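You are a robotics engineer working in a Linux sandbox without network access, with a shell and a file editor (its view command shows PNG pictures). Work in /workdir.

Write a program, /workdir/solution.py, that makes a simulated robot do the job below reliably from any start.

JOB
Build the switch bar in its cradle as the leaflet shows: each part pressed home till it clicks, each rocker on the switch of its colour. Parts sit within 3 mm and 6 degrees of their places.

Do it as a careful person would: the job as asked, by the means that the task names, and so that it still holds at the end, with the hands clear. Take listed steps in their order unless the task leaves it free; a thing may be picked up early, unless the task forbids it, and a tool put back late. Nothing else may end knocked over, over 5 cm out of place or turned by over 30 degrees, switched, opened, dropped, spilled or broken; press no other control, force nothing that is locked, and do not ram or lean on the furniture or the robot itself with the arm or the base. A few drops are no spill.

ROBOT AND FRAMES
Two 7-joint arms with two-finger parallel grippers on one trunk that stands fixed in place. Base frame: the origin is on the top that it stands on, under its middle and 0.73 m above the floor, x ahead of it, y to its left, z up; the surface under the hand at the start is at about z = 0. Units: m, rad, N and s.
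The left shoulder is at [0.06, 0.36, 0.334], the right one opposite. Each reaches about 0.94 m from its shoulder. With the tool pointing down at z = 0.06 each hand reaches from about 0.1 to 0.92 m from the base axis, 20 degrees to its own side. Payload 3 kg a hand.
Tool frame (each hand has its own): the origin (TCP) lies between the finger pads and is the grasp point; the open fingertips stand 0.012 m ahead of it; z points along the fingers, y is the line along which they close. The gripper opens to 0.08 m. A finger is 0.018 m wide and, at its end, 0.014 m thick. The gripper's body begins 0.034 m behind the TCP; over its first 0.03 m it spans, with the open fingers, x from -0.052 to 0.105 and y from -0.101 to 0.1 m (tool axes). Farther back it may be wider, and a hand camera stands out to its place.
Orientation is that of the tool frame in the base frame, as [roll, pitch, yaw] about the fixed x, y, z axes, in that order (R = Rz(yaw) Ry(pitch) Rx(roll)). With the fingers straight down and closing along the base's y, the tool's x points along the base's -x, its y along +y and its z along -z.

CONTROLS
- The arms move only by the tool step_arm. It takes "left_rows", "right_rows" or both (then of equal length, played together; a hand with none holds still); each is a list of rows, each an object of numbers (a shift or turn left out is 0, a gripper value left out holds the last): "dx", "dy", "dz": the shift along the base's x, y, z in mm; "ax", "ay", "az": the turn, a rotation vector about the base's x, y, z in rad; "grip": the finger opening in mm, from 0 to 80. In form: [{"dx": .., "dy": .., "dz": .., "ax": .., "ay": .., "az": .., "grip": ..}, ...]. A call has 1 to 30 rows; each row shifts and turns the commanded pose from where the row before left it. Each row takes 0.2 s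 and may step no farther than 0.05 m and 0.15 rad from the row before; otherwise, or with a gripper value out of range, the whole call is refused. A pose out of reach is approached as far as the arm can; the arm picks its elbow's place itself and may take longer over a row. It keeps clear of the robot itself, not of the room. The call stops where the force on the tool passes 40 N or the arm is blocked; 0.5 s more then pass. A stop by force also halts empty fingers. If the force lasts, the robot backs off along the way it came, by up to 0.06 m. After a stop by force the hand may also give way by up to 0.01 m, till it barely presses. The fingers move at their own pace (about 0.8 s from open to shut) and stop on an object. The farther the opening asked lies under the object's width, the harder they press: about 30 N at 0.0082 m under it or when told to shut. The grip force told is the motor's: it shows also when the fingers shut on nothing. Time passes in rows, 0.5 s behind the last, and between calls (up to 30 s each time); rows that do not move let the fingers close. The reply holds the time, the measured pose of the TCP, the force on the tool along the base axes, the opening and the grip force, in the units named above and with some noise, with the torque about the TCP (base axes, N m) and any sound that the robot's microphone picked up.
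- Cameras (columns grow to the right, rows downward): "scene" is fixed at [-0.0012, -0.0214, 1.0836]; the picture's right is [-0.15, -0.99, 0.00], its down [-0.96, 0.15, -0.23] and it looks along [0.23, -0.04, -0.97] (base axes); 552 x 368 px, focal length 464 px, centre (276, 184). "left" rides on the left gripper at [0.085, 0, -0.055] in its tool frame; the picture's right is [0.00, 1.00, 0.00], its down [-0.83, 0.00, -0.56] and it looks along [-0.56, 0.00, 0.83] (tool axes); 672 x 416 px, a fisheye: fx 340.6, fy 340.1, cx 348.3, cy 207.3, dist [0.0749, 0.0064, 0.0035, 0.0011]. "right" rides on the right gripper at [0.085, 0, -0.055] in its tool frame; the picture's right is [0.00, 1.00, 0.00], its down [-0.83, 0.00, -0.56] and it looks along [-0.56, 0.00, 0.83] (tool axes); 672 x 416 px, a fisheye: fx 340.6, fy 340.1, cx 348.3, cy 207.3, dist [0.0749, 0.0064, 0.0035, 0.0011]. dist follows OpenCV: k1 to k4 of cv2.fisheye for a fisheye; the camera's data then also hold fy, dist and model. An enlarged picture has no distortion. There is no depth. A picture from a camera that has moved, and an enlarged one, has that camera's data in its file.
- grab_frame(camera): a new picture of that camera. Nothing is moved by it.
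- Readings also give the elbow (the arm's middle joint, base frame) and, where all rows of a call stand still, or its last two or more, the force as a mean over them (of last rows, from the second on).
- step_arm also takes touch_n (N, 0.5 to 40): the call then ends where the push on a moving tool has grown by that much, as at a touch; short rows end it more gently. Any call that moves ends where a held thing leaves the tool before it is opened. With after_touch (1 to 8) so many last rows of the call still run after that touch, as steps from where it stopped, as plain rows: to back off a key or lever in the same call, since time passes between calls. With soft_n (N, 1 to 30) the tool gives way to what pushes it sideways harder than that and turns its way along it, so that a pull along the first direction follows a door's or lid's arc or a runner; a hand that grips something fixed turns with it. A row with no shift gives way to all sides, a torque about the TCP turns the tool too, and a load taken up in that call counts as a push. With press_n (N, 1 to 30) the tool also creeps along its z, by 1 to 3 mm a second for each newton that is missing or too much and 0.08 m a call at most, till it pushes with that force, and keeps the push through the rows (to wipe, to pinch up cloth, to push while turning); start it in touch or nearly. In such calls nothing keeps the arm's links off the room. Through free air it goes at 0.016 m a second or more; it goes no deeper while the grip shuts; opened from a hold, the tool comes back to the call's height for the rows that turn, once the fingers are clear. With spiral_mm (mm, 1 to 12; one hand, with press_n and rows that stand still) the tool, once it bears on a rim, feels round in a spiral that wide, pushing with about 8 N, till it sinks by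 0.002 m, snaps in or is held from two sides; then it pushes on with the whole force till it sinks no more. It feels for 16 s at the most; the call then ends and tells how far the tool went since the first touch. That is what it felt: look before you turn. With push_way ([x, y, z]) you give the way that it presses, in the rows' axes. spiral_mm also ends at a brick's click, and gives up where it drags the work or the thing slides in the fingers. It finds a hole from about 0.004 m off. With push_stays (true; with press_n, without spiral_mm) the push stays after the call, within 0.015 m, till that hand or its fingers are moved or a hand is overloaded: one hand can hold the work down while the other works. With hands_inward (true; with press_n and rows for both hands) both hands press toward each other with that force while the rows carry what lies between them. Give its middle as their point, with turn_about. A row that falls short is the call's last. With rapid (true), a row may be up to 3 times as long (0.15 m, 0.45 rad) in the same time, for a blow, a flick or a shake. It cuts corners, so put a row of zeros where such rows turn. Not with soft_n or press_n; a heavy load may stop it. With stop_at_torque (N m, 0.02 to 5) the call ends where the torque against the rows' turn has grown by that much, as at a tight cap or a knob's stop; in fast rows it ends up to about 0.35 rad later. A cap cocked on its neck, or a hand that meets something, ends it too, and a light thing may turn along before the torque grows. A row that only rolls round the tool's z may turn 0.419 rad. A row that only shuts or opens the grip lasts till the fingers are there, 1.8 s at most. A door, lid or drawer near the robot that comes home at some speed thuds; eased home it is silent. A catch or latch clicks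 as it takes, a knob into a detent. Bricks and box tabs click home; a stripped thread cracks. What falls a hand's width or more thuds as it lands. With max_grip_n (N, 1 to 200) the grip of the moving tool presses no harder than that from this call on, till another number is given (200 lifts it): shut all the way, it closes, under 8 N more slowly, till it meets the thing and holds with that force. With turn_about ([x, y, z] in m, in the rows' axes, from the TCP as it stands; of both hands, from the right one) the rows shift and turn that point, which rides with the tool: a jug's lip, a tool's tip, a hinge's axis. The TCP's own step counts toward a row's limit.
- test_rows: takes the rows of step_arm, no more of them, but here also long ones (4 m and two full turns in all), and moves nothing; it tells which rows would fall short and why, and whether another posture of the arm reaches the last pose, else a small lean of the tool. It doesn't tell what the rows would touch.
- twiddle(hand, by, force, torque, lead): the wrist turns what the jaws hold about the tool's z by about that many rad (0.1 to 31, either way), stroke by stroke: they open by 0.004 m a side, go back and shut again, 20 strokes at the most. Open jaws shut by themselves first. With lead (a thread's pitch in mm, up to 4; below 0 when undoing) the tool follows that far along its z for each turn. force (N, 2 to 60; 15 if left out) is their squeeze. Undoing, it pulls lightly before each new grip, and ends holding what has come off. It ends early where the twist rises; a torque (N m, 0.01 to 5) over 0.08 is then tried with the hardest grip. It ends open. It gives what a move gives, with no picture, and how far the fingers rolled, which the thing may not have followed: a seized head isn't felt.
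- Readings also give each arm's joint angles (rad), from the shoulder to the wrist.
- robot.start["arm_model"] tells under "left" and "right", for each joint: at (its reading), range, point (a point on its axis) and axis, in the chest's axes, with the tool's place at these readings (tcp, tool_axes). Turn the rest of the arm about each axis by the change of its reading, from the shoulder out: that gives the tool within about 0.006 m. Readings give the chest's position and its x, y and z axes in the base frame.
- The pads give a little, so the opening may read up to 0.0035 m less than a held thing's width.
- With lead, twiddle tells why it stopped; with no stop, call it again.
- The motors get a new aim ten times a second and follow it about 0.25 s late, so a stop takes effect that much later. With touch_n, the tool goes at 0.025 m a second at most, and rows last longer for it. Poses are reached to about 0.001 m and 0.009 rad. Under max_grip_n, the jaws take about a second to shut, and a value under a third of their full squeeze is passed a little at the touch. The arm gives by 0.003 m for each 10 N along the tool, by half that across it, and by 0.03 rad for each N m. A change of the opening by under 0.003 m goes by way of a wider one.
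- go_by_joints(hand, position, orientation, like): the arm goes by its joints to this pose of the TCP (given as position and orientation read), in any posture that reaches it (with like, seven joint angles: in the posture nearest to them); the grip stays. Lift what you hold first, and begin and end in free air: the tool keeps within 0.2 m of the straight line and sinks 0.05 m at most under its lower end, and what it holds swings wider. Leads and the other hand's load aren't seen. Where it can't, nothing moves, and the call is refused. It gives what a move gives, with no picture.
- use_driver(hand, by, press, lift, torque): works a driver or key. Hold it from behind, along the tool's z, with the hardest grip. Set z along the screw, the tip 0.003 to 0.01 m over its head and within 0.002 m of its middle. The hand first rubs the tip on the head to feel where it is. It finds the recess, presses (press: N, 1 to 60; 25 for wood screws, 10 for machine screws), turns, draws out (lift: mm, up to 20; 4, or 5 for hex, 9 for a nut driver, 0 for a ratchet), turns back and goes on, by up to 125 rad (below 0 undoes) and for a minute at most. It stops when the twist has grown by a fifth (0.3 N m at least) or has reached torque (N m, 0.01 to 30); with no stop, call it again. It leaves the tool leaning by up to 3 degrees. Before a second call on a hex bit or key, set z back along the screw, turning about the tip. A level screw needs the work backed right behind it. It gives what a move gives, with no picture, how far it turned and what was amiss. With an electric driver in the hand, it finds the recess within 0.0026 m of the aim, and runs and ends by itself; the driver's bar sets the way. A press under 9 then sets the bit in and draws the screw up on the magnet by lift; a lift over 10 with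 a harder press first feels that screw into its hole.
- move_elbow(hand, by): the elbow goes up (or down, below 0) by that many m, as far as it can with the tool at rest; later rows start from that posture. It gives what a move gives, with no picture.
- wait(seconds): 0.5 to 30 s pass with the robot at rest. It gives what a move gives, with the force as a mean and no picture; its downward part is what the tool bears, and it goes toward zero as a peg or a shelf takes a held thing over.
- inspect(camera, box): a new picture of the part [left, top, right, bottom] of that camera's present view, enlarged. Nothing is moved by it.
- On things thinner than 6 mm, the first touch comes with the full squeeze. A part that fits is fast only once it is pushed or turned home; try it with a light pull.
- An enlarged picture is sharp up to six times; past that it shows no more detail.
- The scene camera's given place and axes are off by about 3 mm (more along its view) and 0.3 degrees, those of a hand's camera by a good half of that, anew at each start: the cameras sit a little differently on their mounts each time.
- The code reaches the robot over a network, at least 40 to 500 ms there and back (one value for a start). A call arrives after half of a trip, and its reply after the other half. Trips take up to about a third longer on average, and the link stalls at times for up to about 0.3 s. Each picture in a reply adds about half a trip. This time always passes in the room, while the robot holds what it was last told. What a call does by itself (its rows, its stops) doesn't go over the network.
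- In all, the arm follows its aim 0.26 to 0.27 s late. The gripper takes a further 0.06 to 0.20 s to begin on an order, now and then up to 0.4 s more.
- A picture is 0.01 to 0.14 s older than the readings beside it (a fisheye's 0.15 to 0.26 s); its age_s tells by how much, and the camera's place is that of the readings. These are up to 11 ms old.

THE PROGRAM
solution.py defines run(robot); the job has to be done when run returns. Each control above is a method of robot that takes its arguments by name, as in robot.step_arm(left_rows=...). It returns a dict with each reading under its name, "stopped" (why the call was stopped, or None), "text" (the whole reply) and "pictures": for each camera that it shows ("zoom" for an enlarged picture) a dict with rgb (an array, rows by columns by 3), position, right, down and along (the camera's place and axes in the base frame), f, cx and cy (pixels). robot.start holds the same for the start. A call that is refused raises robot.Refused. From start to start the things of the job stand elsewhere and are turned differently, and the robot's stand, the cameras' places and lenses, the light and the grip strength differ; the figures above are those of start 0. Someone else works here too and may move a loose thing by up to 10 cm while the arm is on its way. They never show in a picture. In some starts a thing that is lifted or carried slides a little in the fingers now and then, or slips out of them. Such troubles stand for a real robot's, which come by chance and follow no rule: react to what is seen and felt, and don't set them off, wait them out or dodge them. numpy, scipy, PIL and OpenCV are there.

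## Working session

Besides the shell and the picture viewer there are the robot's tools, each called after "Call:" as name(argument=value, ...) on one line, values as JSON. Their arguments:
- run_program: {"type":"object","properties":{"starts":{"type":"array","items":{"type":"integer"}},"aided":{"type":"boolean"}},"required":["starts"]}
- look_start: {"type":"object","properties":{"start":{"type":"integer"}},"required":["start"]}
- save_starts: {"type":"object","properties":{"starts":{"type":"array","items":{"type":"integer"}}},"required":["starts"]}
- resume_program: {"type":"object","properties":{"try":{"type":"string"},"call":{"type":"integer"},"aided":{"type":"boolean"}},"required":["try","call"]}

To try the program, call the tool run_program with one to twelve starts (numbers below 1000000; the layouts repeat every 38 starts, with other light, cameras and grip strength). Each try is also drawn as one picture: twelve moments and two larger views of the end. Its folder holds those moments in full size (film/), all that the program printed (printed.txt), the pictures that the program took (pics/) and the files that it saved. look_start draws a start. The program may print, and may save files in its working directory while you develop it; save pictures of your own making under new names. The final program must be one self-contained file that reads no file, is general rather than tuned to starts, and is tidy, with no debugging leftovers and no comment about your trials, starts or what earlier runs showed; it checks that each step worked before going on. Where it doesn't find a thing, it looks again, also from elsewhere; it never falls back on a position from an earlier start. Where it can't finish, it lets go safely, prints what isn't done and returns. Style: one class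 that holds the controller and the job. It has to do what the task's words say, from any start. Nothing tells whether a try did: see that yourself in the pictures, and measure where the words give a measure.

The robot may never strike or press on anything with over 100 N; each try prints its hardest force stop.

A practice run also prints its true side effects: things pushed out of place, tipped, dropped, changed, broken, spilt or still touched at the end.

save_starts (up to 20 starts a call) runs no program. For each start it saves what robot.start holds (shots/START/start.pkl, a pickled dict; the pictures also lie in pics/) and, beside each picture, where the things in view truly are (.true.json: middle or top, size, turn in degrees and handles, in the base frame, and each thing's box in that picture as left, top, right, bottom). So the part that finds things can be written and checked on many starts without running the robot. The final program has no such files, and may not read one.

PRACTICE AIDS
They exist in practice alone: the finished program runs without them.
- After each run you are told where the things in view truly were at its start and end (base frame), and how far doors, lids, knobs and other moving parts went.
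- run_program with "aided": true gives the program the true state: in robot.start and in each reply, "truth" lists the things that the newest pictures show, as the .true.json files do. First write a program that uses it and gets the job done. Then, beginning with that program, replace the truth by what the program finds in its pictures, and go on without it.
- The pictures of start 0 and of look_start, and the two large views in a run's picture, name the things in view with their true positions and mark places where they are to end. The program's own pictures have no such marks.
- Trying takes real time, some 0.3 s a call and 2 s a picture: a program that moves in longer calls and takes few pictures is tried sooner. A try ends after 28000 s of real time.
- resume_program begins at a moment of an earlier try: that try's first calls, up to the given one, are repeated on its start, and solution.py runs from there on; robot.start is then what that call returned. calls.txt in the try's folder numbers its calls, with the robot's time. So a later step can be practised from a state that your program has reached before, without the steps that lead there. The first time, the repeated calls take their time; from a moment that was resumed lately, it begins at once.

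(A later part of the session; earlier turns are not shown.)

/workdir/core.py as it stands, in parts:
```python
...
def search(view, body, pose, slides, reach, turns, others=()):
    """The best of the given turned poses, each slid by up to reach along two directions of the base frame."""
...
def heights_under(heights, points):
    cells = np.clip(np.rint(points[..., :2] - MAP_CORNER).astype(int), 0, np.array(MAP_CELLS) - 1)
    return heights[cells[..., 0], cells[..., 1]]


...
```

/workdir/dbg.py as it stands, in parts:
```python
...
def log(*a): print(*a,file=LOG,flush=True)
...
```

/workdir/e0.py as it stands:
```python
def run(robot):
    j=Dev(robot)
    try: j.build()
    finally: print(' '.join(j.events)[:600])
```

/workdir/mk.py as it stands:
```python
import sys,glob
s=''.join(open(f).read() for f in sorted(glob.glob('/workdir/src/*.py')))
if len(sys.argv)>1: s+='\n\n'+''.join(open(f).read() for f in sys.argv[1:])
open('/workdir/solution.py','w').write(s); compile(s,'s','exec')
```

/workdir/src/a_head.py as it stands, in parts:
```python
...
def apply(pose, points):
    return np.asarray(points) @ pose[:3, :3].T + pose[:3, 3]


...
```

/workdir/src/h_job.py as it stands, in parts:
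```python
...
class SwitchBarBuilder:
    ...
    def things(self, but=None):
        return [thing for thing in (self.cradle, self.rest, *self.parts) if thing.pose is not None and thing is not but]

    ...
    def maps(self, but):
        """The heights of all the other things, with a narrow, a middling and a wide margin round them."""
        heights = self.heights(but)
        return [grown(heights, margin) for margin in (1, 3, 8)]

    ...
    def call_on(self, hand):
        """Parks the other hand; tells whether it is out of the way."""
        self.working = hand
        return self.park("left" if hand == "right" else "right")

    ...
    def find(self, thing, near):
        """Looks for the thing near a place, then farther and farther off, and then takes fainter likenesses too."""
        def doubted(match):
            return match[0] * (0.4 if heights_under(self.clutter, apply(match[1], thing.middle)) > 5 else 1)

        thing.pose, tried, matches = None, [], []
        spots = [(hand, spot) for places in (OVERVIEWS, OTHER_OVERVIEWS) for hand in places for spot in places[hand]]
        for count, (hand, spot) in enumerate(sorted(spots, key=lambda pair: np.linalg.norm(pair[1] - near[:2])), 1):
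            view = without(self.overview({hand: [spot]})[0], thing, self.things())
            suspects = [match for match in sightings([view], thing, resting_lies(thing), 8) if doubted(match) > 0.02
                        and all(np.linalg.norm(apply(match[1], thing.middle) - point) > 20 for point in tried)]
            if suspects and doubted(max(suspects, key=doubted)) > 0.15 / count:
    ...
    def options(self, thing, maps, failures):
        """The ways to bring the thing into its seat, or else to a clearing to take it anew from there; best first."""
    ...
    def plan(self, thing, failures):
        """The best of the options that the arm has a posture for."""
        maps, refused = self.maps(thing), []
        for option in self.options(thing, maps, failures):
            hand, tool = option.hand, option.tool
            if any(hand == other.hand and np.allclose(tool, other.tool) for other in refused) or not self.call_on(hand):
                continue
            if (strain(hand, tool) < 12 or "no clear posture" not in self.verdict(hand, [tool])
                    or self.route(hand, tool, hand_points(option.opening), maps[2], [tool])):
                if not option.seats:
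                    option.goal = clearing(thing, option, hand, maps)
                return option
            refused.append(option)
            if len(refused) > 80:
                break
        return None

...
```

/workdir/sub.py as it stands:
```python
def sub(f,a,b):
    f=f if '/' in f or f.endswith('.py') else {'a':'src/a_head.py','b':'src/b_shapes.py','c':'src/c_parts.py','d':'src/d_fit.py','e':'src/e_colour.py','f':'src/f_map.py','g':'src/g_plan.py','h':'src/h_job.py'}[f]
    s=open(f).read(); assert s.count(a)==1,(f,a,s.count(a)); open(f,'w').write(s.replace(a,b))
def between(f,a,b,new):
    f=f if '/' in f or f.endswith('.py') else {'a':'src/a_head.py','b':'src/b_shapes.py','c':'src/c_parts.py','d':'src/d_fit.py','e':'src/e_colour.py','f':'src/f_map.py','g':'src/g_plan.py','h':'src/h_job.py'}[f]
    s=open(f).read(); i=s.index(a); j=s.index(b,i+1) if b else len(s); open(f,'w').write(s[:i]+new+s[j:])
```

Call:
run_program(starts=[0,1,2,3], aided=true)

```text
start 0: the program ran to its end; ended at 472 s after 276 calls; force stops 0; side effects: none; picture: runs/049_start0/film.png
truly, at the start (base frame, m): grey back box middle [0.393, 0.032, 0.013], turned -80.0 degrees; red terminal strip middle [0.37, -0.211, 0.008], turned -70.0 degrees; blue terminal strip middle [0.191, -0.174, 0.008], turned 65.0 degrees; black grid middle [0.487, 0.084, 0.015], turned -90.0 degrees; black pilot module middle [0.224, -0.02, 0.014], turned 85.0 degrees; red switch module middle [0.254, 0.177, 0.013], turned 136.0 degrees; blue switch module middle [0.182, -0.078, 0.013], turned 119.0 degrees; grey dimmer module middle [0.214, 0.031, 0.014], turned 85.0 degrees; white outlet module middle [0.282, 0.128, 0.011], turned -100.0 degrees; white outlet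 module middle [0.369, 0.183, 0.011], turned -178.0 degrees; white face plate middle [0.488, -0.136, 0.015], turned -90.0 degrees; orange lens middle [0.438, -0.274, 0.007], turned 105.0 degrees; red rocker middle [0.189, -0.254, 0.006], turned 51.0 degrees; blue rocker middle [0.4, -0.293, 0.006], turned 4.0 degrees; cream dimmer knob middle [0.246, -0.413, 0.008], turned 60.0 degrees; switch bar leaflet middle [0.636, -0.06, 0.133], turned -90.0 degrees
truly, at the end (base frame, m): grey back box middle [0.393, 0.032, 0.013], turned -80.0 degrees; red terminal strip middle [0.37, -0.211, 0.008], turned -70.0 degrees; blue terminal strip middle [0.191, -0.174, 0.008], turned 65.0 degrees; black grid middle [0.487, 0.084, 0.015], turned -90.0 degrees; black pilot module middle [0.224, -0.02, 0.014], turned 85.0 degrees; red switch module middle [0.254, 0.177, 0.013], turned 136.0 degrees; blue switch module middle [0.182, -0.078, 0.013], turned 119.0 degrees; grey dimmer module middle [0.214, 0.031, 0.014], turned 85.0 degrees; white outlet module middle [0.282, 0.128, 0.011], turned -100.0 degrees; white outlet module middle [0.369, 0.183, 0.011], turned -178.0 degrees; white face plate middle [0.488, -0.136, 0.015], turned -90.0 degrees; orange lens middle [0.438, -0.274, 0.007], turned 105.0 degrees; red rocker middle [0.189, -0.254, 0.006], turned 51.0 degrees; blue rocker middle [0.4, -0.293, 0.006], turned 4.0 degrees; cream dimmer knob middle [0.246, -0.413, 0.008], turned 60.0 degrees; yellow bulb middle [0.435, 0.56, 0.041], turned -90.0 degrees
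16:ok reach | 12:ok reach | 18:ok | 10:ok reach reach free joints | 8:ok reach reach free joints | 4:ok joints | 18:ok | 18:ok reach reach free joints | 18:ok | 8:ok reach | 18:ok reach | 18:ok | 8:ok reach | 18:ok reach | 14:ok reach joints | 8:ok reach reach free joints

start 1: the program ran to its end; ended at 497 s after 245 calls; force stops 0; side effects: none; picture: runs/049_start1/film.png
truly, at the start (base frame, m): grey back box middle [0.403, -0.006, 0.013], turned -93.0 degrees; red terminal strip middle [0.346, -0.298, 0.008], turned -111.0 degrees; blue terminal strip middle [0.174, -0.267, 0.008], turned 111.0 degrees; black grid middle [0.49, 0.1, 0.015], turned -90.0 degrees; black pilot module middle [0.294, 0.16, 0.014], turned -24.0 degrees; red switch module middle [0.354, 0.23, 0.013], turned 160.0 degrees; blue switch module middle [0.12, 0.195, 0.013], turned -86.0 degrees; grey dimmer module middle [0.203, 0.117, 0.014], turned 115.0 degrees; white outlet module middle [0.428, 0.202, 0.011], turned 88.0 degrees; white outlet module middle [0.377, 0.15, 0.011], turned 123.0 degrees; white face plate middle [0.49, -0.12, 0.015], turned -90.0 degrees; orange lens middle [0.196, -0.16, 0.007], turned -84.0 degrees; red rocker middle [0.367, -0.221, 0.006], turned 169.0 degrees; blue rocker middle [0.121, -0.02, 0.006], turned 90.0 degrees; cream dimmer knob middle [0.196, 0.061, 0.008], turned 82.0 degrees; switch bar leaflet middle [0.645, -0.023, 0.133], turned -91.0 degrees
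truly, at the end (base frame, m): grey back box middle [0.403, -0.006, 0.013], turned -93.0 degrees; red terminal strip middle [0.346, -0.298, 0.008], turned -111.0 degrees; blue terminal strip middle [0.174, -0.267, 0.008], turned 111.0 degrees; black grid middle [0.49, 0.1, 0.015], turned -90.0 degrees; black pilot module middle [0.294, 0.16, 0.014], turned -24.0 degrees; red switch module middle [0.354, 0.23, 0.013], turned 160.0 degrees; blue switch module middle [0.12, 0.195, 0.013], turned -86.0 degrees; grey dimmer module middle [0.203, 0.117, 0.014], turned 115.0 degrees; white outlet module middle [0.428, 0.202, 0.011], turned 88.0 degrees; white outlet module middle [0.377, 0.15, 0.011], turned 123.0 degrees; white face plate middle [0.49, -0.12, 0.015], turned -90.0 degrees; orange lens middle [0.196, -0.16, 0.007], turned -84.0 degrees; red rocker middle [0.367, -0.221, 0.006], turned 169.0 degrees; blue rocker middle [0.121, -0.02, 0.006], turned 90.0 degrees; cream dimmer knob middle [0.196, 0.061, 0.008], turned 82.0 degrees; yellow bulb middle [0.435, 0.61, 0.041], turned -90.0 degrees
8:ok | 8:ok reach | 18:ok | 14:ok reach | 14:ok reach reach free joints | 18:ok | 18:ok | 18:ok | 4:ok joints | 14:ok reach | 18:ok | 10:ok reach | 16:ok reach | 18:ok | 18:ok joints | 18:ok joints

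start 2: the program ran to its end; ended at 478 s after 245 calls; force stops 0; side effects: none; picture: runs/049_start2/film.png
truly, at the start (base frame, m): grey back box middle [0.39, -0.039, 0.013], turned 101.0 degrees; red terminal strip middle [0.151, -0.143, 0.008], turned 98.0 degrees; blue terminal strip middle [0.468, -0.314, 0.008], turned 105.0 degrees; black grid middle [0.482, 0.113, 0.015], turned -90.0 degrees; black pilot module middle [0.168, -0.066, 0.014], turned 116.0 degrees; red switch module middle [0.177, 0.215, 0.013], turned 122.0 degrees; blue switch module middle [0.153, 0.123, 0.013], turned -72.0 degrees; grey dimmer module middle [0.165, 0.051, 0.014], turned -77.0 degrees; white outlet module middle [0.23, 0.064, 0.011], turned 8.0 degrees; white outlet module middle [0.109, -0.03, 0.011], turned -165.0 degrees; white face plate middle [0.482, -0.107, 0.015], turned -90.0 degrees; orange lens middle [0.306, -0.238, 0.007], turned -131.0 degrees; red rocker middle [0.369, -0.238, 0.006], turned 108.0 degrees; blue rocker middle [0.395, -0.168, 0.006], turned 118.0 degrees; cream dimmer knob middle [0.253, -0.198, 0.008], turned -137.0 degrees; switch bar leaflet middle [0.647, 0.013, 0.133], turned -90.0 degrees
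truly, at the end (base frame, m): grey back box middle [0.39, -0.039, 0.013], turned 101.0 degrees; red terminal strip middle [0.151, -0.143, 0.008], turned 98.0 degrees; blue terminal strip middle [0.468, -0.314, 0.008], turned 105.0 degrees; black grid middle [0.482, 0.113, 0.015], turned -90.0 degrees; black pilot module middle [0.168, -0.066, 0.014], turned 116.0 degrees; blue switch module middle [0.153, 0.123, 0.013], turned -72.0 degrees; grey dimmer module middle [0.165, 0.051, 0.014], turned -77.0 degrees; white outlet module middle [0.23, 0.064, 0.011], turned 8.0 degrees; white outlet module middle [0.109, -0.03, 0.011], turned -165.0 degrees; white face plate middle [0.482, -0.107, 0.015], turned -90.0 degrees; orange lens middle [0.306, -0.238, 0.007], turned -131.0 degrees; red rocker middle [0.369, -0.238, 0.006], turned 108.0 degrees; blue rocker middle [0.395, -0.168, 0.006], turned 118.0 degrees; cream dimmer knob middle [0.253, -0.198, 0.008], turned -137.0 degrees; yellow bulb middle [0.435, 0.61, 0.041], turned -90.0 degrees; wooden lamp base middle [0.305, 0.57, 0.017], turned -90.0 degrees
14:ok reach | 8:ok | 18:ok joints | 18:ok | 10:ok | 18:ok reach | 18:ok | 10:ok reach reach free joints | 18:ok | 8:ok | 18:ok | 18:ok | 16:ok reach | 14:ok reach | 18:ok joints | 18:ok

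start 3: the program ran to its end; ended at 441 s after 249 calls; force stops 0; side effects: none; picture: runs/049_start3/film.png
truly, at the start (base frame, m): grey back box middle [0.386, -0.082, 0.013], turned 94.0 degrees; red terminal strip middle [0.39, -0.378, 0.008], turned -129.0 degrees; blue terminal strip middle [0.402, -0.261, 0.008], turned 32.0 degrees; black grid middle [0.489, 0.016, 0.015], turned -92.0 degrees; black pilot module middle [0.203, 0.05, 0.014], turned -176.0 degrees; red switch module middle [0.268, 0.066, 0.013], turned -62.0 degrees; blue switch module middle [0.304, 0.133, 0.013], turned -163.0 degrees; grey dimmer module middle [0.111, 0.073, 0.014], turned 179.0 degrees; white outlet module middle [0.544, 0.162, 0.011], turned -109.0 degrees; white outlet module middle [0.351, 0.061, 0.011], turned 112.0 degrees; white face plate middle [0.482, -0.204, 0.015], turned -92.0 degrees; orange lens middle [0.194, -0.209, 0.007], turned 37.0 degrees; red rocker middle [0.169, -0.092, 0.006], turned 54.0 degrees; blue rocker middle [0.158, -0.142, 0.006], turned 126.0 degrees; cream dimmer knob middle [0.332, -0.455, 0.008], turned 128.0 degrees; switch bar leaflet middle [0.64, -0.091, 0.133], turned -89.0 degrees
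truly, at the end (base frame, m): grey back box middle [0.386, -0.082, 0.013], turned 94.0 degrees; red terminal strip middle [0.39, -0.378, 0.008], turned -129.0 degrees; blue terminal strip middle [0.402, -0.261, 0.008], turned 32.0 degrees; black grid middle [0.489, 0.016, 0.015], turned -92.0 degrees; black pilot module middle [0.203, 0.05, 0.014], turned -176.0 degrees; red switch module middle [0.239, 0.128, 0.013], turned -55.0 degrees; blue switch module middle [0.304, 0.133, 0.013], turned -163.0 degrees; grey dimmer module middle [0.111, 0.073, 0.014], turned 179.0 degrees; white outlet module middle [0.544, 0.162, 0.011], turned -109.0 degrees; white outlet module middle [0.351, 0.061, 0.011], turned 112.0 degrees; white face plate middle [0.482, -0.204, 0.015], turned -92.0 degrees; orange lens middle [0.194, -0.209, 0.007], turned 37.0 degrees; red rocker middle [0.169, -0.092, 0.006], turned 54.0 degrees; blue rocker middle [0.158, -0.142, 0.006], turned 126.0 degrees; cream dimmer knob middle [0.332, -0.455, 0.008], turned 128.0 degrees; yellow bulb middle [0.435, 0.51, 0.041], turned -90.0 degrees
18:ok reach | 18:ok reach | 12:ok reach | 18:ok | 18:ok | 14:ok reach | 4:ok reach reach joints | 8:ok reach reach free joints | 2:ok joints | 18:ok reach | 18:ok | 18:ok | 18:ok | 12:ok reach | 18:ok reach | 12:ok reach
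```

```bash
cd /workdir; grep -h "CRAMP\|free \|PARK\|out of reach" runs/049_start0/log.txt | grep -v "^right hand\|^left hand" | cut -c1-230 | grep -B3 -A1 "   free" | head -40; grep -n "def work_free" -A28 src/h_job.py | head -5
```

```text
CRAMP left 10 [244.2 125.3  91. ] [-0.291, -1.122, 1.658, 2.899, 1.545, 1.114, 2.073]
   ! 104.5 ['left hand out of reach, approached as far as the arm can: row 1']
   ! 106.1 ['left hand out of reach, approached as far as the arm can: row 1']
   free 1 [34.6 18.9 46.3] [-0. -0.  0.] [-0.358, -1.127, 1.459, 2.894, 1.354, 1.168, 2.005]
PARK True 14.299999999999997 [':reach', ':reach', ':free', ':joints']
--
CRAMP right 8 [ 311.7 -218.5   95.8] [-0.642, -1.065, 1.621, 2.93, 1.501, 1.065, 2.075]
   ! 132.8 ['right hand out of reach, approached as far as the arm can: row 1']
   ! 134.3 ['right hand out of reach, approached as far as the arm can: row 1']
   free 4 [35.5 19.5 44.6] [0.  0.  0.5] [-0.693, -1.061, 1.468, 2.829, 1.304, 1.119, 1.632]
PARK True 16.299999999999983 [':reach', ':reach', ':free', ':joints']
--
CRAMP left 18 [163.5 -95.3  75. ] [2.447, 0.572, -0.981, 2.428, 0.948, 0.588, 2.075]
   ! 225.5 ['left hand out of reach, approached as far as the arm can: row 1']
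   ! 226.9 ['left hand out of reach, approached as far as the arm can: row 1']
   free 1 [ 34.3 -18.9  44.8] [0. 0. 0.] [2.494, 0.579, -1.15, 2.36, 0.86, 0.721, 2.08]
PARK True 17.0 [':reach', ':reach', ':free', ':joints']
--
CRAMP left 8 [247.1  80.3  95.3] [-0.34, -1.145, 1.663, 2.786, 1.501, 1.145, 2.072]
   ! 459.1 ['left hand out of reach, approached as far as the arm can: row 1']
   ! 460.6 ['left hand out of reach, approached as far as the arm can: row 1']
   free 1 [38.8 11.9 44.8] [0. 0. 0.] [-0.426, -1.15, 1.51, 2.758, 1.351, 1.211, 2.005]
PARK True 14.199999999999989 [':reach', ':reach', ':free', ':joints']
124:    def work_free(self, hand):
125-        """Lifts a cramped arm a little, with such a shift and turn as its joints allow; tells whether it found one."""
126-        start = self.aim[hand]
127-        away = np.r_[unit(min(start[:2, 3] - POSTS, key=np.linalg.norm)), 0]
128-        for lean, twist, out in itertools.product((0, 0.2, -0.2), (0, 0.5, -0.5), (40, 0, -30)):
```

```bash
cd /workdir; python - <<'E'
import glob,re
rows=[]
for f in sorted(glob.glob('runs/04[37]_*/log.txt')):
    s=open(f).read()
    for name in('red strip','blue strip'):
        m=re.search(r'== '+name+r'.*?(?=\n== )',s,re.S)
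        if not m: continue
        t=m.group(0); p=re.findall(r'plan t=\S+ (\w+) seats=True.*?pitch (\S+)',t); g=re.findall(r'grip v\d+ \[(.*?)\]',t)
        a=re.findall(r"\{'touch_n': 10\} \d+ \w+ \[(.*?)\] F (\[.*?\])",t); b=re.findall(r"\{'press_n': 13\} \d+ (\w+) \[(.*?)\] F (\[.*?\])",t); o=re.findall(r'open \[.*?\] F (\[.*?\]) w (\S+)',t)
        print(f[5:-8],name[0],p[-1],'gz',g[-1].split()[2],a[-1][0].split()[:3],a[-1][1],b[-1][0],b[-1][2],o[-1])
E
```

```text
043_start11 r ('left', '0') gz -0.1 ['-0.5', '0.4', '-0.4'] [-1.4, -3.4, 1.0] True [2.1, -0.6, 12.4] ('[-0.4, 0.2, 0.0]', '16.0')
043_start11 b ('left', '0') gz 0.2 ['-0.6', '-0.4', '-0.3'] [-0.8, 0.1, 1.5] True [-1.5, 3.3, 11.5] ('[-0.7, -0.3, 0.2]', '16.1')
043_start14 r ('right', '8') gz -0.6 ['0.2', '0.2', '0.'] [-1.3, 0.5, 1.3] True [-0.9, -2.3, 13.9] ('[-0.2, 0.4, 0.4]', '16.2')
043_start14 b ('right', '-8') gz -0.1 ['-0.1', '0.3', '-0.1'] [-0.6, -0.6, 2.9] True [-1.9, -1.1, 11.2] ('[-0.2, 0.8, 0.5]', '16.2')
043_start23 r ('right', '0') gz -0.5 ['1.', '0.2', '-0.1'] [1.0, -0.3, 2.1] True [-2.7, -3.1, 11.8] ('[0.7, -0.3, 0.1]', '13.6')
043_start23 b ('left', '-8') gz -0.9 ['-0.8', '0.6', '0.7'] [0.3, -0.8, 1.3] True [0.2, 1.3, 12.7] ('[-0.1, 0.7, 0.6]', '14.6')
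043_start28 r ('left', '16') gz -0.2 ['-0.4', '-0.7', '0.3'] [0.2, -0.6, 0.3] True [0.1, 3.3, 11.1] ('[-0.7, 0.6, -1.2]', '16.0')
043_start28 b ('right', '8') gz 0.3 ['0.5', '0.7', '-0.'] [0.0, -0.4, 0.7] True [-2.1, -1.5, 12.8] ('[0.8, 0.2, 0.1]', '16.2')
043_start29 r ('left', '0') gz -0.2 ['-0.8', '-0.2', '-0.1'] [-1.0, 0.1, 1.3] True [-2.1, 2.3, 12.2] ('[-0.2, 0.6, 0.3]', '15.8')
043_start29 b ('right', '-8') gz -0.7 ['0.1', '0.3', '0.'] [-0.7, -0.1, 0.4] True [-2.2, -0.9, 11.2] ('[0.1, -0.3, -0.1]', '16.1')
043_start30 r ('left', '0') gz 0.3 ['-0.2', '0.2', '-0.2'] [-0.6, -0.5, 0.5] True [-1.9, 4.9, 13.6] ('[-0.4, -0.2, 0.3]', '16.1')
043_start30 b ('right', '-8') gz 0.8 ['-0.2', '-0.8', '-0.'] [0.7, -0.2, -0.5] True [-2.7, -0.4, 10.9] ('[0.1, -1.0, -0.1]', '16.0')
043_start31 r ('right', '-8') gz -0.1 ['-1.2', '-0.1', '2.5'] [0.6, -3.1, -0.9] True [-1.0, -6.9, 12.3] ('[0.3, 0.2, 0.2]', '16.0')
043_start31 b ('left', '0') gz -0.7 ['-1.2', '0.2', '-0.1'] [-0.9, -0.6, 1.2] True [-4.3, 4.3, 12.6] ('[0.3, -0.4, -0.2]', '16.3')
043_start32 r ('right', '0') gz 0.1 ['0.9', '-0.5', '0.1'] [0.5, -0.3, 2.1] True [-1.2, -0.8, 11.6] ('[0.0, -0.8, 0.1]', '16.1')
043_start32 b ('left', '0') gz 1.4 ['-0.4', '-0.2', '-0.1'] [-0.4, 0.3, 0.1] True [-2.6, 3.7, 11.3] ('[-0.3, -0.3, 0.8]', '15.8')
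043_start34 r ('left', '0') gz 1.5 ['0.3', '-0.4', '-0.3'] [-0.1, -0.1, 0.9] True [-1.2, 2.8, 11.8] ('[-0.5, -0.8, 0.7]', '16.1')
043_start34 b ('left', '0') gz -0.6 ['-0.4', '-0.4', '-0.2'] [0.1, 0.9, 1.8] True [-2.0, 2.5, 11.3] ('[0.5, -0.5, -0.5]', '16.1')
043_start37 r ('left', '0') gz -0.3 ['-0.1', '0.8', '0.4'] [-0.6, -0.4, 0.6] True [-1.8, 2.4, 12.8] ('[0.3, -0.1, -0.4]', '16.0')
043_start37 b ('left', '0') gz 0.5 ['-0.1', '-0.2', '-0.1'] [-0.3, 0.5, 0.8] True [-2.1, 3.8, 10.2] ('[0.4, -0.6, 0.2]', '15.9')
047_start76 r ('right', '0') gz 0.3 ['0.4', '0.2', '0.3'] [-0.7, -0.4, 3.5] True [-2.0, 0.0, 10.2] ('[0.6, -0.1, -0.3]', '15.9')
047_start76 b ('left', '0') gz -0.3 ['-0.6', '-0.1', '0.2'] [0.4, -0.7, 0.8] True [-1.8, 1.7, 13.1] ('[-0.8, -1.0, 0.4]', '15.8')
047_start78 r ('left', '0') gz 0.2 ['-0.7', '-0.1', '0.2'] [0.1, -0.9, 1.7] True [-3.1, 0.3, 12.2] ('[1.1, 0.4, -0.1]', '15.9')
047_start78 b ('left', '-16') gz -0.6 ['-0.6', '-0.2', '0.5'] [0.3, -3.3, 1.8] True [-1.3, -0.9, 11.6] ('[-0.4, -0.1, 0.4]', '15.0')
047_start79 r ('right', '-8') gz -0.2 ['-0.3', '-0.1', '-0.1'] [-0.9, 0.6, 0.4] True [-2.0, -2.6, 12.7] ('[-0.1, -0.5, 0.3]', '16.3')
047_start79 b ('right', '8') gz -0.7 ['0.3', '0.4', '-0.4'] [-4.1, 1.1, 19.8] False [-0.4, -0.6, 0.0] ('[0.3, -0.2, 0.2]', '16.0')
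```

```bash
cd /workdir; awk '$2>184 && $2<200' runs/047_start79/calls.txt; awk '$2>150 && $2<215' runs/045_start79/calls.txt | tr '\n' ';'; cat > solution.py <<'E'
def run(robot):
    def show(tag,r):
        print(tag,r['right_position'],r['right_wrist_force'],r.get('right_mean force'),r['right_wrist_torque'],r['right_joint angles'],r['right_finger_force'],r['stopped'],[l for l in r['text'].split('\n') if 'heard' in l or 'lean' in l])
    show('start',robot.start)
    show('down',robot.step_arm(right_rows=[{'dz':-1.28}]*19+[{}],touch_n=10))
    for k in range(4): show('wait',robot.wait(seconds=.5))
    show('press',robot.step_arm(right_rows=[{}]*4,press_n=13,push_way=[0,0,-1]))
    for k in range(4): show('wait',robot.wait(seconds=.5))
    robot.inspect(camera='right',box=[180,100,500,416])
E
```

```text
102 186.4 s step_arm
103 186.4 s inspect
104 187.9 s step_arm
105 191.6 s step_arm
106 192.6 s step_arm
107 193.8 s step_arm
108 195.7 s step_arm
109 197.9 s step_arm
110 199.3 s step_arm
111 199.4 s inspect
112 199.6 s test_rows
81 150.6 s step_arm;82 150.7 s test_rows;83 154.1 s step_arm;84 154.2 s inspect;85 155.9 s step_arm;86 159.6 s step_arm;87 160.9 s step_arm;88 162.1 s step_arm;89 163.7 s step_arm;90 165.9 s step_arm;91 167.3 s step_arm;92 167.4 s inspect;93 167.8 s test_rows;94 171.0 s step_arm;95 171.1 s inspect;96 172.7 s step_arm;97 176.3 s step_arm;98 177.7 s step_arm;99 177.8 s inspect;100 179.6 s step_arm;101 179.7 s test_rows;102 185.5 s step_arm;103 185.6 s inspect;104 187.1 s step_arm;105 190.9 s step_arm;106 191.9 s step_arm;107 193.6 s step_arm;108 195.0 s step_arm;109 197.2 s step_arm;110 198.6 s step_arm;111 198.6 s inspect;112 198.8 s test_rows;113 204.0 s step_arm;114 204.1 s inspect;115 207.2 s step_arm;116 210.8 s step_arm;117 212.0 s step_arm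;118 212.1 s inspect;119 214.0 s step_arm;120 214.1 s test_rows;
```

Call:
resume_program(try="runs/047_start79", call=104, aided=true)

```text
start 79: the program ran to its end; ended at 201 s after 11 calls; force stops 1, the hardest at 40 N; side effects: sb blue strip is still touched; picture: runs/050_start79/film.png
truly, at the start (base frame, m): grey back box middle [0.386, -0.082, 0.013], turned 94.0 degrees; red terminal strip middle [0.39, -0.378, 0.008], turned -129.0 degrees; blue terminal strip middle [0.402, -0.261, 0.008], turned 32.0 degrees; black grid middle [0.489, 0.016, 0.015], turned -92.0 degrees; red switch module middle [0.268, 0.066, 0.013], turned -62.0 degrees; blue switch module middle [0.304, 0.133, 0.013], turned -163.0 degrees; white outlet module middle [0.544, 0.162, 0.011], turned -109.0 degrees; white outlet module middle [0.351, 0.061, 0.011], turned 112.0 degrees; white face plate middle [0.482, -0.204, 0.015], turned -92.0 degrees; orange lens middle [0.194, -0.209, 0.007], turned 37.0 degrees; red rocker middle [0.169, -0.092, 0.006], turned 54.0 degrees; blue rocker middle [0.158, -0.142, 0.006], turned 126.0 degrees; cream dimmer knob middle [0.332, -0.455, 0.008], turned 128.0 degrees; switch bar leaflet middle [0.64, -0.091, 0.133], turned -89.0 degrees; frame rest middle [0.485, -0.094, 0.005], turned -92.0 degrees; test board leaflet middle [0.636, 0.47, 0.133], turned -90.0 degrees
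truly, at the end (base frame, m): grey back box middle [0.295, -0.111, 0.021], turned -90.0 degrees; red terminal strip middle [0.295, -0.071, 0.019], turned -90.0 degrees; blue terminal strip middle [0.295, -0.151, 0.019], turned -91.0 degrees; black grid middle [0.489, 0.016, 0.015], turned -92.0 degrees; red switch module middle [0.268, 0.066, 0.013], turned -62.0 degrees; blue switch module middle [0.304, 0.133, 0.013], turned -163.0 degrees; white outlet module middle [0.544, 0.162, 0.011], turned -109.0 degrees; white outlet module middle [0.351, 0.061, 0.011], turned 112.0 degrees; white face plate middle [0.482, -0.204, 0.015], turned -92.0 degrees; orange lens middle [0.194, -0.209, 0.007], turned 37.0 degrees; red rocker middle [0.169, -0.092, 0.006], turned 54.0 degrees; blue rocker middle [0.158, -0.142, 0.006], turned 126.0 degrees; cream dimmer knob middle [0.332, -0.455, 0.008], turned 128.0 degrees; frame rest middle [0.485, -0.094, 0.005], turned -92.0 degrees; yellow bulb middle [0.435, 0.51, 0.041], turned -90.0 degrees; switch bar leaflet middle [0.64, -0.091, 0.133], turned -89.0 degrees
start [0.2943, -0.1511, 0.0452] [-0.3, -0.2, -0.4] None [0.02, 0.0, -0.05] [0.068, 0.272, 0.817, 2.889, 1.091, -0.113, 1.342] 36.9 None []
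down [0.295, -0.1502, 0.0294] [1.0, 0.9, 1.6] None [-0.14, 0.01, 0.03] [0.017, 0.398, 0.841, 2.864, 1.065, -0.223, 1.316] 37.2 stopped in row 15 (right hand): the force on the tool changed by as much as was asked; the commanded pose now lies on the row's line, as far along as the tool got ['heard: snap']
wait [0.2945, -0.1504, 0.029] [0.2, 0.4, -1.7] [-0.14, 0.63, 2.99] [-0.03, -0.01, -0.02] [0.017, 0.396, 0.841, 2.864, 1.068, -0.216, 1.316] 37.1 None []
wait [0.2947, -0.1505, 0.0286] [-1.3, 0.7, 1.4] [0.0, 0.64, 2.46] [-0.08, 0.05, 0.03] [0.012, 0.403, 0.845, 2.864, 1.063, -0.225, 1.316] 36.8 None []
wait [0.2946, -0.1505, 0.029] [-1.1, 0.0, -0.1] [-0.06, 0.45, 1.76] [-0.07, -0.02, -0.03] [0.016, 0.398, 0.841, 2.864, 1.066, -0.22, 1.316] 37.2 None []
wait [0.2948, -0.1505, 0.0286] [2.0, -0.3, 2.3] [0.0, 0.43, 1.73] [-0.14, 0.01, 0.1] [0.014, 0.401, 0.843, 2.862, 1.065, -0.223, 1.316] 37.5 None []
press [0.2952, -0.1503, 0.0286] [1.8, 0.3, 0.6] [-1.13, 0.64, 8.53] [-0.12, 0.07, 0.05] [0.01, 0.405, 0.845, 2.862, 1.061, -0.23, 1.314] 36.9 stopped in row 3 (right hand): the force on the tool passed its limit at 40 N (the readings are from after the stop); the commanded pose is now the measured one []
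wait [0.2947, -0.1505, 0.0283] [0.6, 0.4, -0.4] [0.29, 0.22, 3.84] [-0.06, 0.0, 0.0] [0.009, 0.407, 0.846, 2.864, 1.061, -0.23, 1.316] 37.2 None []
wait [0.2945, -0.1504, 0.0284] [-1.4, 0.5, -1.0] [-0.02, 0.68, 2.27] [-0.06, -0.05, 0.0] [0.012, 0.403, 0.843, 2.864, 1.063, -0.225, 1.314] 37.5 None []
wait [0.2945, -0.1504, 0.028] [0.9, 2.9, -3.0] [-0.19, 0.43, 2.39] [0.2, -0.04, -0.03] [0.01, 0.407, 0.845, 2.862, 1.063, -0.227, 1.314] 36.6 None []
wait [0.2947, -0.1504, 0.0276] [-0.8, -1.6, 11.0] [0.02, 0.32, 2.45] [-0.09, -0.02, -0.02] [0.009, 0.408, 0.846, 2.862, 1.059, -0.232, 1.314] 37.1 None []
```

```bash
cd /workdir; cat > solution.py <<'E'
import numpy as np
def run(robot):
    def scatter(tag):
        rs=[robot.wait(seconds=.5) for k in range(8)]
        print(tag,rs[-1]['right_position'],rs[-1]['right_orientation'],'sd',np.std([r['right_wrist_force'] for r in rs],0).round(1),'mean',np.mean([r['right_mean force'] for r in rs],0).round(1),'grip',rs[-1]['right_finger_force'],rs[-1]['right_width'])
    def press():
        r=robot.step_arm(right_rows=[{}]*4,press_n=13,push_way=[0,0,-1]); print(' press',r['right_wrist_force'],r['right_mean force'],str(r['stopped'])[:70])
    scatter('air')
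    robot.step_arm(right_rows=[{'dz':-1.28}]*19+[{}],touch_n=10); scatter('seated')
    robot.grab_frame(camera='right')
    robot.step_arm(right_rows=[{'grip':0},{},{},{},{}],max_grip_n=20); scatter('20N'); press(); scatter('after')
    robot.step_arm(right_rows=[{'grip':0},{},{},{},{}],max_grip_n=10); scatter('10N'); press(); scatter('after')
    robot.step_arm(right_rows=[{'grip':14},{},{}],max_grip_n=200); scatter('open')
E
```

```text
(no output)
```

Call:
resume_program(try="runs/047_start79", call=104, aided=true)

```text
start 79: the program ran to its end; ended at 260 s after 63 calls; force stops 2, the hardest at 40 N; side effects: sb case is still touched; picture: runs/051_start79/film.png
truly, at the start (base frame, m): grey back box middle [0.386, -0.082, 0.013], turned 94.0 degrees; red terminal strip middle [0.39, -0.378, 0.008], turned -129.0 degrees; blue terminal strip middle [0.402, -0.261, 0.008], turned 32.0 degrees; black grid middle [0.489, 0.016, 0.015], turned -92.0 degrees; red switch module middle [0.268, 0.066, 0.013], turned -62.0 degrees; blue switch module middle [0.304, 0.133, 0.013], turned -163.0 degrees; white outlet module middle [0.544, 0.162, 0.011], turned -109.0 degrees; white outlet module middle [0.351, 0.061, 0.011], turned 112.0 degrees; white face plate middle [0.482, -0.204, 0.015], turned -92.0 degrees; orange lens middle [0.194, -0.209, 0.007], turned 37.0 degrees; red rocker middle [0.169, -0.092, 0.006], turned 54.0 degrees; blue rocker middle [0.158, -0.142, 0.006], turned 126.0 degrees; cream dimmer knob middle [0.332, -0.455, 0.008], turned 128.0 degrees; switch bar leaflet middle [0.64, -0.091, 0.133], turned -89.0 degrees; frame rest middle [0.485, -0.094, 0.005], turned -92.0 degrees; test board leaflet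 middle [0.636, 0.47, 0.133], turned -90.0 degrees
truly, at the end (base frame, m): grey back box middle [0.296, -0.111, 0.021], turned -90.0 degrees; red terminal strip middle [0.296, -0.071, 0.019], turned -90.0 degrees; blue terminal strip middle [0.296, -0.15, 0.019], turned -90.0 degrees; black grid middle [0.489, 0.016, 0.015], turned -92.0 degrees; blue switch module middle [0.304, 0.133, 0.013], turned -163.0 degrees; white outlet module middle [0.544, 0.162, 0.011], turned -109.0 degrees; white outlet module middle [0.351, 0.061, 0.011], turned 112.0 degrees; white face plate middle [0.482, -0.204, 0.015], turned -92.0 degrees; orange lens middle [0.194, -0.209, 0.007], turned 37.0 degrees; red rocker middle [0.169, -0.092, 0.006], turned 54.0 degrees; blue rocker middle [0.158, -0.142, 0.006], turned 126.0 degrees; cream dimmer knob middle [0.332, -0.455, 0.008], turned 128.0 degrees; frame rest middle [0.485, -0.094, 0.005], turned -92.0 degrees; switch bar leaflet middle [0.64, -0.091, 0.133], turned -89.0 degrees; yellow bulb middle [0.435, 0.51, 0.041], turned -90.0 degrees; brass lamp shell middle [0.33, 0.195, 0.013], turned -90.0 degrees
air [0.2943, -0.1511, 0.0452] [3.14, -0.15, 1.559] sd [0.3 0.5 0.3] mean [ 0.   0.  -0.2] grip 36.9 0.0078
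seated [0.2946, -0.1504, 0.0288] [3.14, -0.149, 1.558] sd [1.1 0.6 3.2] mean [-0.1  0.4  2. ] grip 37.0 0.0078
20N [0.295, -0.1503, 0.0285] [-3.14, -0.155, 1.566] sd [0.6 0.4 1.1] mean [-0.  -0.2  0. ] grip 19.6 0.0082
 press [-0.2, 0.4, -1.6] [-1.59, 0.15, 12.1] stopped in row 4 (right hand): the force on the tool passed its limit 
after [0.2952, -0.1505, 0.0268] [-3.14, -0.155, 1.565] sd [0.4 0.3 0.7] mean [-0.1  0.1 -1.1] grip 20.2 0.0085
10N [0.2952, -0.1508, 0.0275] [-3.14, -0.154, 1.564] sd [0.5 0.4 0.6] mean [-0.   0.4 -1.2] grip 11.5 0.0087
 press [-1.0, 0.9, 9.8] [-1.76, 0.14, 10.76] None
after [0.2956, -0.1505, 0.0244] [3.138, -0.154, 1.567] sd [1.9 0.8 5.9] mean [-1.   0.1  7.7] grip 9.6 0.0085
open [0.2956, -0.1505, 0.0244] [3.14, -0.154, 1.565] sd [0.5 0.7 0.3] mean [-0.  -0.   0.3] grip 0.1 0.014
```

```bash
cd /workdir; python - <<'E'
from sub import *
sub('h','''        def doubted(match):
            return match[0] * (0.4 if heights_under(self.clutter, apply(match[1], thing.middle)) > 5 else 1)

        thing.pose, tried, matches = None, [], []
''','''        def doubted(match):
            middle = apply(match[1], thing.middle)
            if any(np.linalg.norm(middle - place) < 10 for place in taken):
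                return 0.0
            return match[0] * (0.4 if heights_under(self.clutter, middle) > 5 else 1)

        thing.pose, tried, matches = None, [], []
        taken = [apply(other.pose, other.middle) for other in self.things() if not other.long]
''')
sub('h','''        maps, refused = self.maps(thing), []
        for option in self.options(thing, maps, failures):
            hand, tool = option.hand, option.tool
            if any(hand == other.hand and np.allclose(tool, other.tool) for other in refused) or not self.call_on(hand):
                continue
''','''        maps, refused, hindered = self.maps(thing), [], set()
        for option in self.options(thing, maps, failures):
            hand, tool = option.hand, option.tool
            if hand in hindered or any(hand == other.hand and np.allclose(tool, other.tool) for other in refused):
                continue
            if not self.call_on(hand):
                hindered.add(hand)
                continue
''')
E
python mk.py dbg.py e0.py
```

```text
(no output)
```

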